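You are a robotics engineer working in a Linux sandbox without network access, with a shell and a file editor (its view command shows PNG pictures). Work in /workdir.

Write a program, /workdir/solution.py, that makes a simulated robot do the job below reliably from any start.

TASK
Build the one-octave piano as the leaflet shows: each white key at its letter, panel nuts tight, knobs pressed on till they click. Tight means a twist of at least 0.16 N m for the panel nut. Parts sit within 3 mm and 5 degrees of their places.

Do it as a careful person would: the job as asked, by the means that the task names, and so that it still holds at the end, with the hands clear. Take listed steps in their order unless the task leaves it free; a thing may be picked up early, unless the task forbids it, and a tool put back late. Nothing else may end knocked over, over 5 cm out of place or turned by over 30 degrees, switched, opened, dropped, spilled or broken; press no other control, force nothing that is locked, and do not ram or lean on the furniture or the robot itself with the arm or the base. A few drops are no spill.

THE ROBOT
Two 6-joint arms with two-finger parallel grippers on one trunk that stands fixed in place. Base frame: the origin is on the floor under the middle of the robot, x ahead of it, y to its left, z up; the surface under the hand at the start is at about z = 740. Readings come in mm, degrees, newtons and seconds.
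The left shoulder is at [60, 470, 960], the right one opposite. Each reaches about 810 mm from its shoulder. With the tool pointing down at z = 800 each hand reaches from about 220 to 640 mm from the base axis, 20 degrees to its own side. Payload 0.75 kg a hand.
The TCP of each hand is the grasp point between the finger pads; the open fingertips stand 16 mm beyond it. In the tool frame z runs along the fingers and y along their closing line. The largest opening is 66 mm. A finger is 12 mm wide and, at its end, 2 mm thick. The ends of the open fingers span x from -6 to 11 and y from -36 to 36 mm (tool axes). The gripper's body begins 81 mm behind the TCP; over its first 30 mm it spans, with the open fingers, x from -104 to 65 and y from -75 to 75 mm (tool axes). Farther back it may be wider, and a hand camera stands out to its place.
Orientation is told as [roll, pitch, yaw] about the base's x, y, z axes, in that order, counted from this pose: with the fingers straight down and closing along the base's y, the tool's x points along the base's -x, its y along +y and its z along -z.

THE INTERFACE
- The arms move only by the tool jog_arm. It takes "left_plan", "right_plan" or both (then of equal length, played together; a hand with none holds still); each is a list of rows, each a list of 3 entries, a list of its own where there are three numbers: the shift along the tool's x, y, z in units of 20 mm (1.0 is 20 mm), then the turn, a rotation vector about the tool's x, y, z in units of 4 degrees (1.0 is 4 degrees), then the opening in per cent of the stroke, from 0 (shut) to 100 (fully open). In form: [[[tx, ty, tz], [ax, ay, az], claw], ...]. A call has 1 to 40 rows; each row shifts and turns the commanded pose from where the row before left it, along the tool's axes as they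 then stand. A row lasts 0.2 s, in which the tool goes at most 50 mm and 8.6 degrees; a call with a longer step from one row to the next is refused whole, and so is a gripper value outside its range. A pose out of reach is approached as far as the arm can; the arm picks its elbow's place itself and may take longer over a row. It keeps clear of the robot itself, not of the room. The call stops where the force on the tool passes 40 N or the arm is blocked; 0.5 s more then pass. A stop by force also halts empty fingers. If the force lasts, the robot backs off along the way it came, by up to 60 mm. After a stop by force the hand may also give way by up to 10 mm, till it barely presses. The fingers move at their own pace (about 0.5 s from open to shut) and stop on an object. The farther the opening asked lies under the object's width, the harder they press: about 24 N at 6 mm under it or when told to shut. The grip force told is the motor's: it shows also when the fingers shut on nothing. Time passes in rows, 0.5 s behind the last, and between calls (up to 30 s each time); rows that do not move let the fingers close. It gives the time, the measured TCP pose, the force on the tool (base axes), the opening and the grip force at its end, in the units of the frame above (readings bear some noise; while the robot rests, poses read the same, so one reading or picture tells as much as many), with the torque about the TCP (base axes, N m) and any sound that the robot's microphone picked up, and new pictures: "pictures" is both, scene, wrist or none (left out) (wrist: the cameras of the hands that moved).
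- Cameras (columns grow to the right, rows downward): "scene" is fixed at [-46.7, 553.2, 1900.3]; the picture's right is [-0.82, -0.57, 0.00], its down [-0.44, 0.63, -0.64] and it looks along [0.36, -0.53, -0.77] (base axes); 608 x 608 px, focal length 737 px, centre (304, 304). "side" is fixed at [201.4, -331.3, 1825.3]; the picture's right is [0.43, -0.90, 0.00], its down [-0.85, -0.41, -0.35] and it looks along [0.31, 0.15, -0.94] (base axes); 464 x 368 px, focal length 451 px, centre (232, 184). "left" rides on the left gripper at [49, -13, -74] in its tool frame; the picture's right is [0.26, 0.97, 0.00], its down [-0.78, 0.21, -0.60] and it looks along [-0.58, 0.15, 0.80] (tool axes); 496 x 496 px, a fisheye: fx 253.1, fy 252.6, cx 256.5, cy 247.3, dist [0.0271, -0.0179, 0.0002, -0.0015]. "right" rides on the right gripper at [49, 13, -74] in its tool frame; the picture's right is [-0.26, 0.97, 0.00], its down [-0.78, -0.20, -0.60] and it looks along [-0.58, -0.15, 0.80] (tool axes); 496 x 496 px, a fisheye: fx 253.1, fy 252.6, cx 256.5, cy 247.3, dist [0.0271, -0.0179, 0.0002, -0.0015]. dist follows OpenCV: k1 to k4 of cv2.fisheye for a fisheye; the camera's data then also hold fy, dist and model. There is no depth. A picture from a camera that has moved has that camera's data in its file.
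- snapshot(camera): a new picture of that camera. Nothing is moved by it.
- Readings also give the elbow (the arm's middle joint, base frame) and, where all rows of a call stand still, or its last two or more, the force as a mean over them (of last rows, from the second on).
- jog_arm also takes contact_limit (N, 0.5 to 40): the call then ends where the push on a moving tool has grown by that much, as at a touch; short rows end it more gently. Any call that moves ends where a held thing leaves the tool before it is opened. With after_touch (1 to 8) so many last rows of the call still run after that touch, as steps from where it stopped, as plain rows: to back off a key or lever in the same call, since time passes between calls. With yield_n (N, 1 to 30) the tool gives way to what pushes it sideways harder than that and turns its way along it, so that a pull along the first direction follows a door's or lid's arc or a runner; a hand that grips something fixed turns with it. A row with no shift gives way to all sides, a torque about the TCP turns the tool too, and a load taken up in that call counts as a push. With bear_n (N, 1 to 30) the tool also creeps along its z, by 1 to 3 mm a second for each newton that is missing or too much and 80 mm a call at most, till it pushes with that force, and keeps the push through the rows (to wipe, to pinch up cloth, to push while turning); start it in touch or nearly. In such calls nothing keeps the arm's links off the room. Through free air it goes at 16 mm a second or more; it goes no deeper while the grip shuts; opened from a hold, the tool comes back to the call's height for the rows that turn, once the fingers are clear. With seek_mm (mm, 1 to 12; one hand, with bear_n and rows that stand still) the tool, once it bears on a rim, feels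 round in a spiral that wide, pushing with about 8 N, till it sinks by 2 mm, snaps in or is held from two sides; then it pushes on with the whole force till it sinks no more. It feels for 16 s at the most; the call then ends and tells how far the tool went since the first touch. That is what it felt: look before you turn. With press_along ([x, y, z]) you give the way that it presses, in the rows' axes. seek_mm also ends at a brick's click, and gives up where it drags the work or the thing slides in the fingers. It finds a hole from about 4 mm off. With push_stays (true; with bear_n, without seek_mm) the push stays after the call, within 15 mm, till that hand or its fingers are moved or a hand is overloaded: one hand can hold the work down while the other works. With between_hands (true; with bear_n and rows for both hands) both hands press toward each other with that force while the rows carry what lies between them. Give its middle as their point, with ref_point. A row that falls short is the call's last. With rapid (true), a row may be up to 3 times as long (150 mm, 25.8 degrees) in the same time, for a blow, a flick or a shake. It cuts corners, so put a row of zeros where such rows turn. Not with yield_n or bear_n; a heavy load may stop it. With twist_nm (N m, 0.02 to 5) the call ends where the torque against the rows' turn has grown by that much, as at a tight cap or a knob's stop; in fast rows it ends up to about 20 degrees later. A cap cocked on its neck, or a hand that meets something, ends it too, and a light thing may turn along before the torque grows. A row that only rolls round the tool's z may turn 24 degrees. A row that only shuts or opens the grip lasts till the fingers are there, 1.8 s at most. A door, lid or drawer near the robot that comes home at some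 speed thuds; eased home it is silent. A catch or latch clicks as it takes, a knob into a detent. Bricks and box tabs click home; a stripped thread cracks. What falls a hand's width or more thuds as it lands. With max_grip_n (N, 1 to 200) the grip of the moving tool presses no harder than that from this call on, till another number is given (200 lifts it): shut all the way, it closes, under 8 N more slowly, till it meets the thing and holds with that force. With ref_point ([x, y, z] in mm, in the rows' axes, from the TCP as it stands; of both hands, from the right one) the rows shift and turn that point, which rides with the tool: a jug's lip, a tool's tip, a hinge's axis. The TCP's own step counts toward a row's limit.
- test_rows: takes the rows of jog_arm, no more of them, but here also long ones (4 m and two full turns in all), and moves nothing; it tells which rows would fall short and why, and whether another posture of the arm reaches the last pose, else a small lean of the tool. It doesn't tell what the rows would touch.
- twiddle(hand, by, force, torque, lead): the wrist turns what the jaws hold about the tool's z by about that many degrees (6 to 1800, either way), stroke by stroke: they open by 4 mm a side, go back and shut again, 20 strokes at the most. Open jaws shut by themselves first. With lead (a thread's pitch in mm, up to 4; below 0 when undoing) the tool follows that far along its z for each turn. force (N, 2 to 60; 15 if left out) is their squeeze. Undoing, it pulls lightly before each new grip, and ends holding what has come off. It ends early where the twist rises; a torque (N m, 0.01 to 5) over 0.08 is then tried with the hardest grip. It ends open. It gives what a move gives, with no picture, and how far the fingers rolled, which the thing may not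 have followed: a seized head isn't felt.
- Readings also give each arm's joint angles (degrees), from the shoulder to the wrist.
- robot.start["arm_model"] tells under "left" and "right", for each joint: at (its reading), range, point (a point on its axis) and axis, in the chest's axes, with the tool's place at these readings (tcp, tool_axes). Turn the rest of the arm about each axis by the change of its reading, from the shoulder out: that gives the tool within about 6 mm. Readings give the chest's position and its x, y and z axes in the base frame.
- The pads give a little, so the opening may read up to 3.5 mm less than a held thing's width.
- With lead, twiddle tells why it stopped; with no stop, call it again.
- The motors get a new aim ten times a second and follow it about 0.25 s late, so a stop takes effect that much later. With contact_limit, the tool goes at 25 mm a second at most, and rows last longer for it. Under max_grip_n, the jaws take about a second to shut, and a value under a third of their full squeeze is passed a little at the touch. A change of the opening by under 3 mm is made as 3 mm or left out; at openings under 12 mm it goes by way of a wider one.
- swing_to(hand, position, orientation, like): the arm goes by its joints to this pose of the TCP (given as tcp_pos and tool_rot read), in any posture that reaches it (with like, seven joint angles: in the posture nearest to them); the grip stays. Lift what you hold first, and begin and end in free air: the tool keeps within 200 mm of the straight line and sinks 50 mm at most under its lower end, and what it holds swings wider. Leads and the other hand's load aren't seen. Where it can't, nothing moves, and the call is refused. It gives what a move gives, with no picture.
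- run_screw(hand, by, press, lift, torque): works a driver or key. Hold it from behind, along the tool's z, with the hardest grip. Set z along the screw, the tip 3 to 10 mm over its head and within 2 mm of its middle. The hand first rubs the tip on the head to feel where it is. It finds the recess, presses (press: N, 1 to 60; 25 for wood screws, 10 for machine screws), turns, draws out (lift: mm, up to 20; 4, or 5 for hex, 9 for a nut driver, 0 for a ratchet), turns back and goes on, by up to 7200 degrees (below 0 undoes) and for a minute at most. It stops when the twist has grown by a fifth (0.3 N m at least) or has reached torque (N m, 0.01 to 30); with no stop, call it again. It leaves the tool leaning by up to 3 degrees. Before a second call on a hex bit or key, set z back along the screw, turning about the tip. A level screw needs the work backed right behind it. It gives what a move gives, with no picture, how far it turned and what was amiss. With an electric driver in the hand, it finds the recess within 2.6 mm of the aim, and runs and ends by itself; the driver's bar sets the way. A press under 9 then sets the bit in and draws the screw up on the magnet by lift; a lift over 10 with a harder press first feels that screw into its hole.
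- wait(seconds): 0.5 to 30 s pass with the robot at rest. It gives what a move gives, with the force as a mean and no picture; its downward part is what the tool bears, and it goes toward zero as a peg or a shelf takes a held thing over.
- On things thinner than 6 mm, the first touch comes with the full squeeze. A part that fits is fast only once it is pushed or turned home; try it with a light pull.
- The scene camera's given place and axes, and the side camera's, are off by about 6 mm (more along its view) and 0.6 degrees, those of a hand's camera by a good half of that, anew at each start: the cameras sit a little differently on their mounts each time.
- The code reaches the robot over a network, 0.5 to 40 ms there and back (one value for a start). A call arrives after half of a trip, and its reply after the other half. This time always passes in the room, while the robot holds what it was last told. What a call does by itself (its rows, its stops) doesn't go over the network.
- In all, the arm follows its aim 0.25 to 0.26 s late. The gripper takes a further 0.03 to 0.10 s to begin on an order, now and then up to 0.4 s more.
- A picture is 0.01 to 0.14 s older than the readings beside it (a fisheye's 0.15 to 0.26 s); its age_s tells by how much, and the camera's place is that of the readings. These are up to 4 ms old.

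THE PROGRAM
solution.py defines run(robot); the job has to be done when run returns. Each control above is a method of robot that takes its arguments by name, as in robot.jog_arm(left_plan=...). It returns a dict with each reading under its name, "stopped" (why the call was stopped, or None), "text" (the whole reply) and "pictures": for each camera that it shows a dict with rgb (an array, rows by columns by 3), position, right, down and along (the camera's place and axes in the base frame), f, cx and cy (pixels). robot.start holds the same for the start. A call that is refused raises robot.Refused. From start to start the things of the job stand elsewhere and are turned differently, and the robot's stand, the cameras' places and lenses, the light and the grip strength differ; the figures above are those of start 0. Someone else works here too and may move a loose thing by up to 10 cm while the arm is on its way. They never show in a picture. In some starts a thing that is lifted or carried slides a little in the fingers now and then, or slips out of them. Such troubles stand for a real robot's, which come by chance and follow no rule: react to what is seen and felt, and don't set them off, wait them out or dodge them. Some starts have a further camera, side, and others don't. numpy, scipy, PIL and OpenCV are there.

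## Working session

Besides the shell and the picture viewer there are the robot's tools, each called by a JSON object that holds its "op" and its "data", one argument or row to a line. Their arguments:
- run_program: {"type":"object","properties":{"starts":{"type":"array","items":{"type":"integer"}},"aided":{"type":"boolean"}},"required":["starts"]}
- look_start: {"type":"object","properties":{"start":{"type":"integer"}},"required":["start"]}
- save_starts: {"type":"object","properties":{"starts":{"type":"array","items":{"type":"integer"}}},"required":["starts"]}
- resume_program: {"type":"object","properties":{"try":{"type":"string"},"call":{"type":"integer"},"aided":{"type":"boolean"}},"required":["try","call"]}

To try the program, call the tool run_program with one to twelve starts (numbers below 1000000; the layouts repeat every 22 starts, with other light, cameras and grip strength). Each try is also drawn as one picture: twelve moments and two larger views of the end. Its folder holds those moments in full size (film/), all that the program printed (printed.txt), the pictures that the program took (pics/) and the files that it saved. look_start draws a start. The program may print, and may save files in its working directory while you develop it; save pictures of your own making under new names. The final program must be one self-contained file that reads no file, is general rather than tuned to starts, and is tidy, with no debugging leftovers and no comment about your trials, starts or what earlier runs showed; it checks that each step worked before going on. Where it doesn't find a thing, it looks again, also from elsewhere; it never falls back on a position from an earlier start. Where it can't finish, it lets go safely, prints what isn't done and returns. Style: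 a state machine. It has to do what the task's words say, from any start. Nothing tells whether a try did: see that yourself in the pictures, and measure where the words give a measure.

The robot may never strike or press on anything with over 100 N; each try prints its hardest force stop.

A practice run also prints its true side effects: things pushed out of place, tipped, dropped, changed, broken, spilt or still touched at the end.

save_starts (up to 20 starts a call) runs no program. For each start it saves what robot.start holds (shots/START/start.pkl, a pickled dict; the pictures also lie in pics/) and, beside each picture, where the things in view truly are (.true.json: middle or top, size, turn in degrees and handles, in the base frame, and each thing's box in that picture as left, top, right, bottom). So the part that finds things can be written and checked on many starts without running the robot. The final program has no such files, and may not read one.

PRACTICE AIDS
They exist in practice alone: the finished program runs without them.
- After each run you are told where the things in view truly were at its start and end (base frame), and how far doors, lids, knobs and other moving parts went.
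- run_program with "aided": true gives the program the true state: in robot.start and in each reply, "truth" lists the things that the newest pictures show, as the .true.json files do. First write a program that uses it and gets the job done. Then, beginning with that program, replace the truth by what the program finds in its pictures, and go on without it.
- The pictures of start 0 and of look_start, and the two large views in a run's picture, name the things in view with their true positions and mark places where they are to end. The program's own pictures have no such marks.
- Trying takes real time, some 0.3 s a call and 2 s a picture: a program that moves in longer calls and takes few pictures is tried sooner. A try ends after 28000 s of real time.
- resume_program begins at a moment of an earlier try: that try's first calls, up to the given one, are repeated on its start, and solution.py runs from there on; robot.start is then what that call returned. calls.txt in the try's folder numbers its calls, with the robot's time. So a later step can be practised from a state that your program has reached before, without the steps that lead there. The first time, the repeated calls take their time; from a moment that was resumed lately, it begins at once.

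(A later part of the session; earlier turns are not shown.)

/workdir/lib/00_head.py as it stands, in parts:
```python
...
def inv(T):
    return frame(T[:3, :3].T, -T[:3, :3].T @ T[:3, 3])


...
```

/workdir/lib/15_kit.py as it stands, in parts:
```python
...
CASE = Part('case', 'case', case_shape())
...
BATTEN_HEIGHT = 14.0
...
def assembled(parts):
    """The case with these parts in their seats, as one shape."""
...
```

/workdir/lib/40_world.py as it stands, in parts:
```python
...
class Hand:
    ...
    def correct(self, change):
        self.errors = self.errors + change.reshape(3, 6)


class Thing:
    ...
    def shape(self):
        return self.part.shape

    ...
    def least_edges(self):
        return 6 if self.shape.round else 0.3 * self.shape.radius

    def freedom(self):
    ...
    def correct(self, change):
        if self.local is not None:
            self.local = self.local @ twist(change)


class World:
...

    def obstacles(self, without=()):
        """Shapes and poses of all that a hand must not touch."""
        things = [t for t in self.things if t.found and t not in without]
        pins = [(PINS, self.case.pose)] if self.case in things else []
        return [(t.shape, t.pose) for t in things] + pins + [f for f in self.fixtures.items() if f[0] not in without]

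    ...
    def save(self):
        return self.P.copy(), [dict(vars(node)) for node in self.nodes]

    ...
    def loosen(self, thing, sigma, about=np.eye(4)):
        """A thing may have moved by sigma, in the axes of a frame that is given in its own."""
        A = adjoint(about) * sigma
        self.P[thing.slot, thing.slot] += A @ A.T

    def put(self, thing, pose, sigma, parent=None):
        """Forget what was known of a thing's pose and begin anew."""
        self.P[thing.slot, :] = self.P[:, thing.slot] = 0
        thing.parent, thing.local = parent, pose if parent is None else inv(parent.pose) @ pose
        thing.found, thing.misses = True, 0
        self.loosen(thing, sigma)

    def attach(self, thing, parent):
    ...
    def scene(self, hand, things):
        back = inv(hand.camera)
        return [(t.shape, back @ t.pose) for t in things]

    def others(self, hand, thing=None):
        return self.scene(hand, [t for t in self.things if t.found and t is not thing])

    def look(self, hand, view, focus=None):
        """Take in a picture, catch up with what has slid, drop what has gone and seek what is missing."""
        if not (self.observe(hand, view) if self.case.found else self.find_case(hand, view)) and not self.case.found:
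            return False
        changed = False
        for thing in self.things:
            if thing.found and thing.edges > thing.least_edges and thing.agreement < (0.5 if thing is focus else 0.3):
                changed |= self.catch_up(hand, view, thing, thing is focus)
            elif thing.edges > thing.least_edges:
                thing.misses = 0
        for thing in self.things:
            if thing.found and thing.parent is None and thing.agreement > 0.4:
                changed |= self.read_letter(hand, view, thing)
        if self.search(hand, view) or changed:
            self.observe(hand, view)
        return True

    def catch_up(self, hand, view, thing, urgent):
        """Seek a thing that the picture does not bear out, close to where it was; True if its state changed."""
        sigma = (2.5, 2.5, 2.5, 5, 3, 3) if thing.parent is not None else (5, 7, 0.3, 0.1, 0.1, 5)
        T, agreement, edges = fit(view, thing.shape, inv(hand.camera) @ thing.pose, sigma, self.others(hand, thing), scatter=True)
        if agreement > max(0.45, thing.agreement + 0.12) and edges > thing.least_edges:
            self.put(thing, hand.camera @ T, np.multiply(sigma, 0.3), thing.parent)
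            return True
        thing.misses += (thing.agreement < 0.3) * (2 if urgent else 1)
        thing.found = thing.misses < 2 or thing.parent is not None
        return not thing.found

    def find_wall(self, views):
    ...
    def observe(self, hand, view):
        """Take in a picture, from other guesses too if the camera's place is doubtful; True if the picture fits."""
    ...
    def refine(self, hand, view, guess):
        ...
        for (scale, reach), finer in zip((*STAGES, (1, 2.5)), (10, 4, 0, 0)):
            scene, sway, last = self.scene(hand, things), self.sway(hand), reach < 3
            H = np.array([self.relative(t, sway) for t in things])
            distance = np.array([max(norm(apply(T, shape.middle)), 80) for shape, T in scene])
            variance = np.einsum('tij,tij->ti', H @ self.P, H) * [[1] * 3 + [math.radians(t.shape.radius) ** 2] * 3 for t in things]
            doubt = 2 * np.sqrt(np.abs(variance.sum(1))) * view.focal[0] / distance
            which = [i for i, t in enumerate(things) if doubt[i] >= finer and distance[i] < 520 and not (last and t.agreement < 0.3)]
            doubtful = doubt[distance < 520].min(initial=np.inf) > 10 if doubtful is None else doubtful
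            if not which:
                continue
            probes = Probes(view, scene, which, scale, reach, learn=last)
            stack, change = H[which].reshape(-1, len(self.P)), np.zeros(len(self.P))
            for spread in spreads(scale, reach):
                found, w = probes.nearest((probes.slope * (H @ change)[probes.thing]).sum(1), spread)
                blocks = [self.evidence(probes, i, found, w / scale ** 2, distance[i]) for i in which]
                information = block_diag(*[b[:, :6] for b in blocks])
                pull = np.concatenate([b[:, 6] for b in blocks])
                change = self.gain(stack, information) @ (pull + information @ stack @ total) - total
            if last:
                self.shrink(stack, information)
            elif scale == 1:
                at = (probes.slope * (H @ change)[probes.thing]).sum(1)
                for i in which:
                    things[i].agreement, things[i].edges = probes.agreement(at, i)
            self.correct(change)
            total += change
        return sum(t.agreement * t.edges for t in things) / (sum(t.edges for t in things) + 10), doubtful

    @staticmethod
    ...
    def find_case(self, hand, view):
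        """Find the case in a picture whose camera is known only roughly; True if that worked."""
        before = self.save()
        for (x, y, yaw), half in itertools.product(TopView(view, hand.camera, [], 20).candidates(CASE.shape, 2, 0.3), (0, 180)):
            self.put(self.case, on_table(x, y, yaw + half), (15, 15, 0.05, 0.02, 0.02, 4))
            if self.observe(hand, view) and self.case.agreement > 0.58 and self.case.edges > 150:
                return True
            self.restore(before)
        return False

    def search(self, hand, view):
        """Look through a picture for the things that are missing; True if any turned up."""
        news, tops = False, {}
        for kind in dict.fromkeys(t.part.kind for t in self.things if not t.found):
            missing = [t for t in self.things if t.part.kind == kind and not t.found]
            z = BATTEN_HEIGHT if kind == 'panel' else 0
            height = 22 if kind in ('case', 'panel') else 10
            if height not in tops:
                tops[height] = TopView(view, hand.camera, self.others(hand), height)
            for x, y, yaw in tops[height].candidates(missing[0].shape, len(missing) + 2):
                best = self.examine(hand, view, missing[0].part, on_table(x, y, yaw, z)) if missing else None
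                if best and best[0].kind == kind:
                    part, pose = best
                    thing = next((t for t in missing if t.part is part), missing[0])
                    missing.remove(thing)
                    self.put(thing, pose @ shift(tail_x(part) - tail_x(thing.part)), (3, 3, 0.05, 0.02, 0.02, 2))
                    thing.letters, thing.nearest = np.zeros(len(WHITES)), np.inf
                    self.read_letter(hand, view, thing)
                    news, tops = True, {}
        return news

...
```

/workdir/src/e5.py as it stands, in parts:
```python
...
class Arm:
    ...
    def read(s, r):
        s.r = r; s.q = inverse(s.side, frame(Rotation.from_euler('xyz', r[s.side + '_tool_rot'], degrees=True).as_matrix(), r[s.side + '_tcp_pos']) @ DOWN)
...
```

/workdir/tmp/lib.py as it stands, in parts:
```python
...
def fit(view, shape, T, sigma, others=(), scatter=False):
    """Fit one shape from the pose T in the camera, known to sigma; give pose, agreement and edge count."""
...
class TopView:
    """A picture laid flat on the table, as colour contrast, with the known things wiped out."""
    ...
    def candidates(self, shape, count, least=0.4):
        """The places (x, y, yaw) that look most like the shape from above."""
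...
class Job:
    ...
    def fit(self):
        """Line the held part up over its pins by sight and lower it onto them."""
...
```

```bash
cd /workdir; python - <<'EOF'
def sub(path, a, b, n=1):
    s=open(path).read()
    assert s.count(a)>=1, (path, a)
    open(path,'w').write(s.replace(a,b,n))
W='lib/40_world.py'
sub(W, '''        return 6 if self.shape.round else 0.3 * self.shape.radius
''', '''        return 6 if self.shape.round else 100 if self.part is CASE else 0.3 * self.shape.radius
''')
sub(W, '''    def obstacles(self''', '''    def family(self, thing):
        """A thing and all that sits in it."""
        return [t for t in self.things if thing in (t, t.parent)]

    def shape_of(self, thing):
        return assembled(tuple(t.part for t in self.family(thing)[1:])) if thing is self.case else thing.shape

    def obstacles(self''')
sub(W, '''        thing.found, thing.misses = True, 0
        self.loosen(thing, sigma)
''', '''        for t in self.family(thing):
            t.found, t.misses = True, 0
        self.loosen(thing, sigma)

    def lose(self, thing):
        """A thing is no longer where it was; its pose stays as the place to begin the search."""
        thing.parent, thing.local = None, thing.pose
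        for t in self.family(thing):
            t.found = False
''')
sub(W, '''        return self.scene(hand, [t for t in self.things if t.found and t is not thing])
''', '''        without = self.family(thing) if thing else []
        return self.scene(hand, [t for t in self.things if t.found and t not in without])
''')
sub(W, '''        if not (self.observe(hand, view) if self.case.found else self.find_case(hand, view)) and not self.case.found:
            return False
        changed = False
        for thing in self.things:
            if thing.found and thing.edges > thing.least_edges and thing.agreement < (0.5 if thing is focus else 0.3):
''', '''        if self.case.found or not self.find_case(hand, view):
            if not any(t.found for t in self.things):
                return
            self.observe(hand, view)
        changed = False
        for thing in self.things:
            if thing.parent is self.case and (thing is not focus or self.case.agreement < 0.4):
                continue
            if thing.found and thing.edges > thing.least_edges and thing.agreement < (0.5 if thing is focus else 0.3):
''')
sub(W, '''        if self.search(hand, view) or changed:
            self.observe(hand, view)
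        return True
''', '''        if self.search(hand, view) or changed:
            self.observe(hand, view)
''')
sub(W, '''        T, agreement, edges = fit(view, thing.shape, inv(hand.camera) @ thing.pose, sigma,''', '''        T, agreement, edges = fit(view, self.shape_of(thing), inv(hand.camera) @ thing.pose, sigma,''')
sub(W, '''        thing.found = thing.misses < 2 or thing.parent is not None
        return not thing.found
''', '''        if thing.misses >= 2 and thing.parent is None:
            self.lose(thing)
        return not thing.found
''')
sub(W, '''            if not which:
                continue
''', '''            if not which:
                self.correct(-total * last)
                continue
''')
sub(W, '''        return sum(t.agreement * t.edges for t in things) / (sum(t.edges for t in things) + 10), doubtful
''', '''        quality = self.pooled(things)[0]
        self.case.agreement, self.case.edges = self.pooled(self.family(self.case))
        return quality, doubtful

    @staticmethod
    def pooled(things):
        edges = sum(t.edges for t in things)
        return sum(t.agreement * t.edges for t in things) / (edges + 10), edges
''')
sub(W, '''        before = self.save()
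        for (x, y, yaw), half in itertools.product(TopView(view, hand.camera, [], 20).candidates(CASE.shape, 2, 0.3), (0, 180)):
''', '''        before, top = self.save(), TopView(view, hand.camera, self.others(hand), 20 + len(self.family(self.case)) / 2)
        for (x, y, yaw), half in itertools.product(top.candidates(self.shape_of(self.case), 2, 0.3), (0, 180)):
''')
sub(W, '''        news, tops = False, {}
        for kind in dict.fromkeys(t.part.kind for t in self.things if not t.found):
            missing = [t for t in self.things if t.part.kind == kind and not t.found]
            z = BATTEN_HEIGHT if kind == 'panel' else 0
            height = 22 if kind in ('case', 'panel') else 10
''', '''        news, tops, lost = False, {}, [t for t in self.things[1:] if not t.found and t.parent is None]
        for kind in dict.fromkeys(t.part.kind for t in lost):
            missing = [t for t in lost if t.part.kind == kind]
            z, height = (BATTEN_HEIGHT, 22) if kind == 'panel' else (0, 10)
''')
EOF
cat tools/mock.py tools/dj.py tools/v.py tools/p1.py
```

```text
"""mock.py START [events]: runs solution.py on a kinematic mock in tmp/mock"""
import sys, os, json, glob, pickle, shutil
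os.environ.setdefault('OPENBLAS_NUM_THREADS','1')
exec(compile(open('/workdir/solution.py').read(),'/workdir/solution.py','exec'))
exec(''.join(l for l in open('/workdir/tools/dl.py').read().split('from montage import montage')[1].split('def draw')[0]))
exec(open('/workdir/tools/lay.py').read().split('\n',1)[1].split('def topmap')[0])
class Refused(Exception): pass
class Mock:
    Refused=Refused
    def __init__(s,n,events):
        st=pickle.load(open(f'/workdir/shots/{n}/start.pkl','rb')); s.st=st; s.rng=np.random.default_rng(n); s.events=events; s.n=0
        s.T={p:T for p,T in tworld(n)}; P=lambda x,y:min(norm(T[:2,3]-(x,y))-.8*p.shape.radius for p,T in s.T.items())
        for p in LEAFLET:
            while p not in s.T:
                x,y=s.rng.uniform(350,560),(s.rng.uniform(-540,-400) if p.kind!='green' else s.rng.uniform(150,280))
                if P(x,y)>p.shape.radius+5: s.T[p]=on_table(x,y,-90)
        s.cmd={h:Arm.reading(st,h) for h in SHOULDER}; s.q={h:inverse(h,s.cmd[h]) for h in SHOULDER}; s.gap=dict(left=66.,right=66.); s.held={}; s.inside={}; s.clock=0
        s.off={h:s.rng.normal(size=6)*JOINT_DOUBT*.6 for h in SHOULDER}
        s.mount={h:inv(s.cmd[h])@View(st['pictures'][h]).told for h in SHOULDER}; s.rays={}; s.start=s.reply([])
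    def tool(s,h): return forward(h,s.q[h]+s.off[h])
    def pic(s,h):
        d=dict(s.st['pictures'][h]); v=View(d); cam=s.tool(h)@s.mount[h]
        if h not in s.rays: r,c=np.indices((496,496)); s.rays[h]=v.rays(np.dstack([c,r]).reshape(-1,2).astype(float))
        scene=[(p.shape,inv(cam)@T) for p,T in s.T.items()]; _,t,f=render(scene,s.rays[h]); col,first=palette(scene)
        im=col[first[t]+f].reshape(496,496,3).astype(np.float32); v.hide_hand(s.mount[h],s.gap[h]); im[cv2.dilate(v.free,np.ones((7,7),np.uint8))==0]=25
        told=forward(h,s.q[h])@s.mount[h]; d.update(rgb=(cv2.GaussianBlur(im,(0,0),.8)+s.rng.normal(size=im.shape)*2).clip(0,255).astype(np.uint8),position=told[:3,3],right=told[:3,0],down=told[:3,1],along=told[:3,2]); return d
    def reply(s,pics,stopped=None,**k):
        r=dict(stopped=stopped,text='',clock=s.clock,pictures={h:s.pic(h) for h in pics},**k); s.n+=1
        for h in SHOULDER:
            T=forward(h,s.q[h]); r.update({h+'_tcp_pos':T[:3,3],h+'_tool_rot':Rotation.from_matrix((T@DOWN)[:3,:3]).as_euler('xyz',degrees=True),h+'_finger_gap':s.gap[h],h+'_contact_force':[0,0,0],h+'_ft_torque':[0,0,0],h+'_joint angles':[0]*7})
        for e in s.events.get(s.n,()): e(s)
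        return r
    def go(s,h):
        a=inverse(h,s.cmd[h])-(0,-.7,-.3,0,-.1,0); f=np.array([.13,.6,.4,.12,.15,.1]); s.q[h]=np.clip(s.q[h],a-f,a+f)
        if h in s.held:
            p,L=s.held[h]; T=s.tool(h)@L; s.T[p]=on_table(*T[:2,3],yaw_of(T)) if p is CASE else T
            for c,L in s.inside.items(): s.T[c]=s.T[CASE]@L
    def drop(s,h):
        p,_=s.held.pop(h); T=s.T[p]
        for o in LEAFLET:
            if p is not CASE and o.kind==p.kind and norm(untwist(inv(s.T[CASE]@o.seat)@T)[:2])<2: s.inside[p]=o.seat; s.T[p]=s.T[CASE]@o.seat; print('  mock: seated',p.name,'at',o.name,untwist(inv(s.T[p])@T)); return
        s.T[p]=on_table(*T[:2,3],yaw_of(T))
    def claw(s,h,g):
        if h in s.held:
            if g>s.gap[h]: s.drop(h); s.gap[h]=g
            return
        if g<1:
            ys=np.arange(-s.gap[h]/2,s.gap[h]/2,.2); X=apply(s.tool(h),np.c_[0*ys+3.7,ys,0*ys+13.5])
            for p,T in s.T.items():
                k=p.shape.distance(apply(inv(T),X))<0
                if k.any():
                    s.gap[h]=k.sum()*.2-1; s.inside.pop(p,None); s.held[h]=(p,shift(y=-ys[k].mean()*(p is not CASE))@inv(s.tool(h))@T); return
        s.gap[h]=g
    def jog_arm(s,left_plan=None,right_plan=None,pictures='none',**k):
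        h,rows=('left',left_plan) if left_plan else ('right',right_plan); assert 1<=len(rows)<=40
        for t,a,c in rows:
            assert norm(np.array(t))<=2.5 and norm(np.array(a))*4<=8.6 and 0<=c<=100
            s.cmd[h]=s.cmd[h]@twist(np.r_[np.array(t)*20,np.array(a)*4]); s.go(h); s.claw(h,c*.66); s.clock+=.2
        return s.reply([h] if pictures=='wrist' else [])
    def swing_to(s,hand,position,orientation,like):
        s.cmd[hand]=frame(Rotation.from_euler('xyz',orientation,degrees=True).as_matrix(),position)@DOWN; s.go(hand); return s.reply([])
    def snapshot(s,camera): return s.reply([camera])
n=int(sys.argv[1]); d=f'/workdir/tmp/mock{n}'; shutil.rmtree(d,ignore_errors=True); os.makedirs(d); os.chdir(d)
robot=Mock(n,eval(sys.argv[2]) if len(sys.argv)>2 else {}); calibrate_mount=lambda v,told,gap:told
run(robot)
exec(open('/workdir/tools/dl.py').read())
exec(open('/workdir/src/dev.py').read().split('class _Robot')[0])
def job(path): return _load(glob.glob('/workdir/runs/'+path+'*')[0],None)[0]
def lastjob(run): return _load(sorted(glob.glob(f'/workdir/runs/{run}/state/*'),key=os.path.getmtime)[-1],None)[0]
def look(run,name):
    w,hand,data,free,focus=_load(glob.glob(f'/workdir/runs/{run}/look/*{name}*')[0],None); v=View(data); v.free=np.unpackbits(free)[:v.free.size].reshape(v.free.shape); return w,hand,v,focus
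exec(open('/workdir/tools/dj.py').read())
# v.py run name[:x0,y0,x1,y1] ...   (plain and overlay)
run=sys.argv[1]; ims=[]; mode=os.environ.get('M','po'); S=float(os.environ.get('S',1))
for a in sys.argv[2:]:
    n,_,b=a.partition(':'); w,hand,v,f=look(run,n); box=eval(b) if b else None
    if 'o' in mode: w.look(hand,v,f)
    if 'p' in mode: ims.append(draw(v,[],S,box,mask=False))
    if 'o' in mode: ims.append(draw(v,w.others(hand),S,box))
montage(ims,'/workdir/tmp/a.png',max(1,int(1500//ims[0].shape[1])))
exec(open('/workdir/tools/lay.py').read().split("if __name__")[0])
WALLS={1:-686,2:-642,4:-644,7:-696,12:-634,17:-642}
def make(s):
    w=World({sd:inverse(sd,shift(300,SHOULDER[sd][1]*.9,1000)@DOWN) for sd in SHOULDER})
    for part,T in tworld(s): w.put(w.thing(part),T,[.1]*6)
    ymin=min(t.pose[1,3] for t in w.things if t.found)
    w.fixtures[WALL]=on_table(500,WALLS.get(s,min(-620,ymin-65)),0); w.note_fixtures(); return w
def lean(g): return round(math.degrees(math.asin(np.clip(-g.tool[2,0],-1,1))))*-1
def sim(s):
    w=make(s); P=Planner(w); todo=[p for p in LEAFLET]; out=[]; ims=[]; t0=time.process_time(); pulls=0
    while todo:
        part=todo[0]; t=w.thing(part)
        if not t.found:
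            if part.shape.round:
                while P.stretch(w.case.pose[None],[part])[0]>EASY_REACH+12 and (r:=P.pull(todo)): w.case.local=r[2][-1]; out.append('PULL')
                t.local=part.seat; out.append('%.0f/%.1f'%(P.stretch(w.case.pose[None],[part])[0],P.seat_costs(t,[g for g in grips(part) if g.final],part.seat)[0].min()))
            else: out.append(part.name+' absent')
            todo.pop(0); continue
        need=todo if part is PANEL else [part]
        if P.stretch(w.case.pose[None],need)[0]>EASY_REACH+(50 if part is BOARD else 12) and pulls<8:
            r=P.pull(todo)
            if r:
                g,o,poses=r; pulls+=1; w.case.local=poses[-1]; out.append('PULL(%.0f,%.0f|%d mm, yaw %.0f)'%(*apply(g.tool,TIP)[:2],6*len(poses),yaw_of(inv(w.case_at_first)@w.case.pose))); continue
        for n in range(4):
            leg=P.leg(t)
            if leg is None:
                G=grips(part); d=[]
                for sd in SHOULDER:
                    tools=t.pose@np.array([g.tool for g in G]); d.append('%s reach %d rate %d dist %.0f'%(sd[0],np.isfinite(P.strain(sd,tools)).sum(),np.isfinite(P.pick_costs(sd,t,G)[0]).sum(),norm(t.pose[:2,3]-SHOULDER[sd][:2])))
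                out.append('\n   **NO %s (%.0f,%.0f,%.0f) seat %d %s\n'%(part.name,*t.pose[:2,3],yaw_of(t.pose),np.isfinite(P.seat_costs(t,[g for g in G if g.final],part.seat)[0]).sum(),d)); break
            out.append('%s:%s%d%s'%(part.name.split()[-1],leg.side[0],-lean(leg.grip),('s%d'%norm(untwist(inv(leg.grip.held)@leg.grip.tool)[3:]) if leg.grip.span!=leg.grip.width else '')+(''  if leg.spot is None else '>(%.0f,%.0f)'%tuple(leg.spot[:2,3]))))
            if leg.spot is None: break
            t.local=leg.spot
        t.parent,t.local=w.case,part.seat; todo.pop(0)
    print(s,'%.0fs'%(time.process_time()-t0),' '.join(out),'moved %.0f'%norm(w.case.pose[:2,3]-w.case_at_first[:2,3]),flush=True)
for s in map(int,sys.argv[1:]): sim(s)
```

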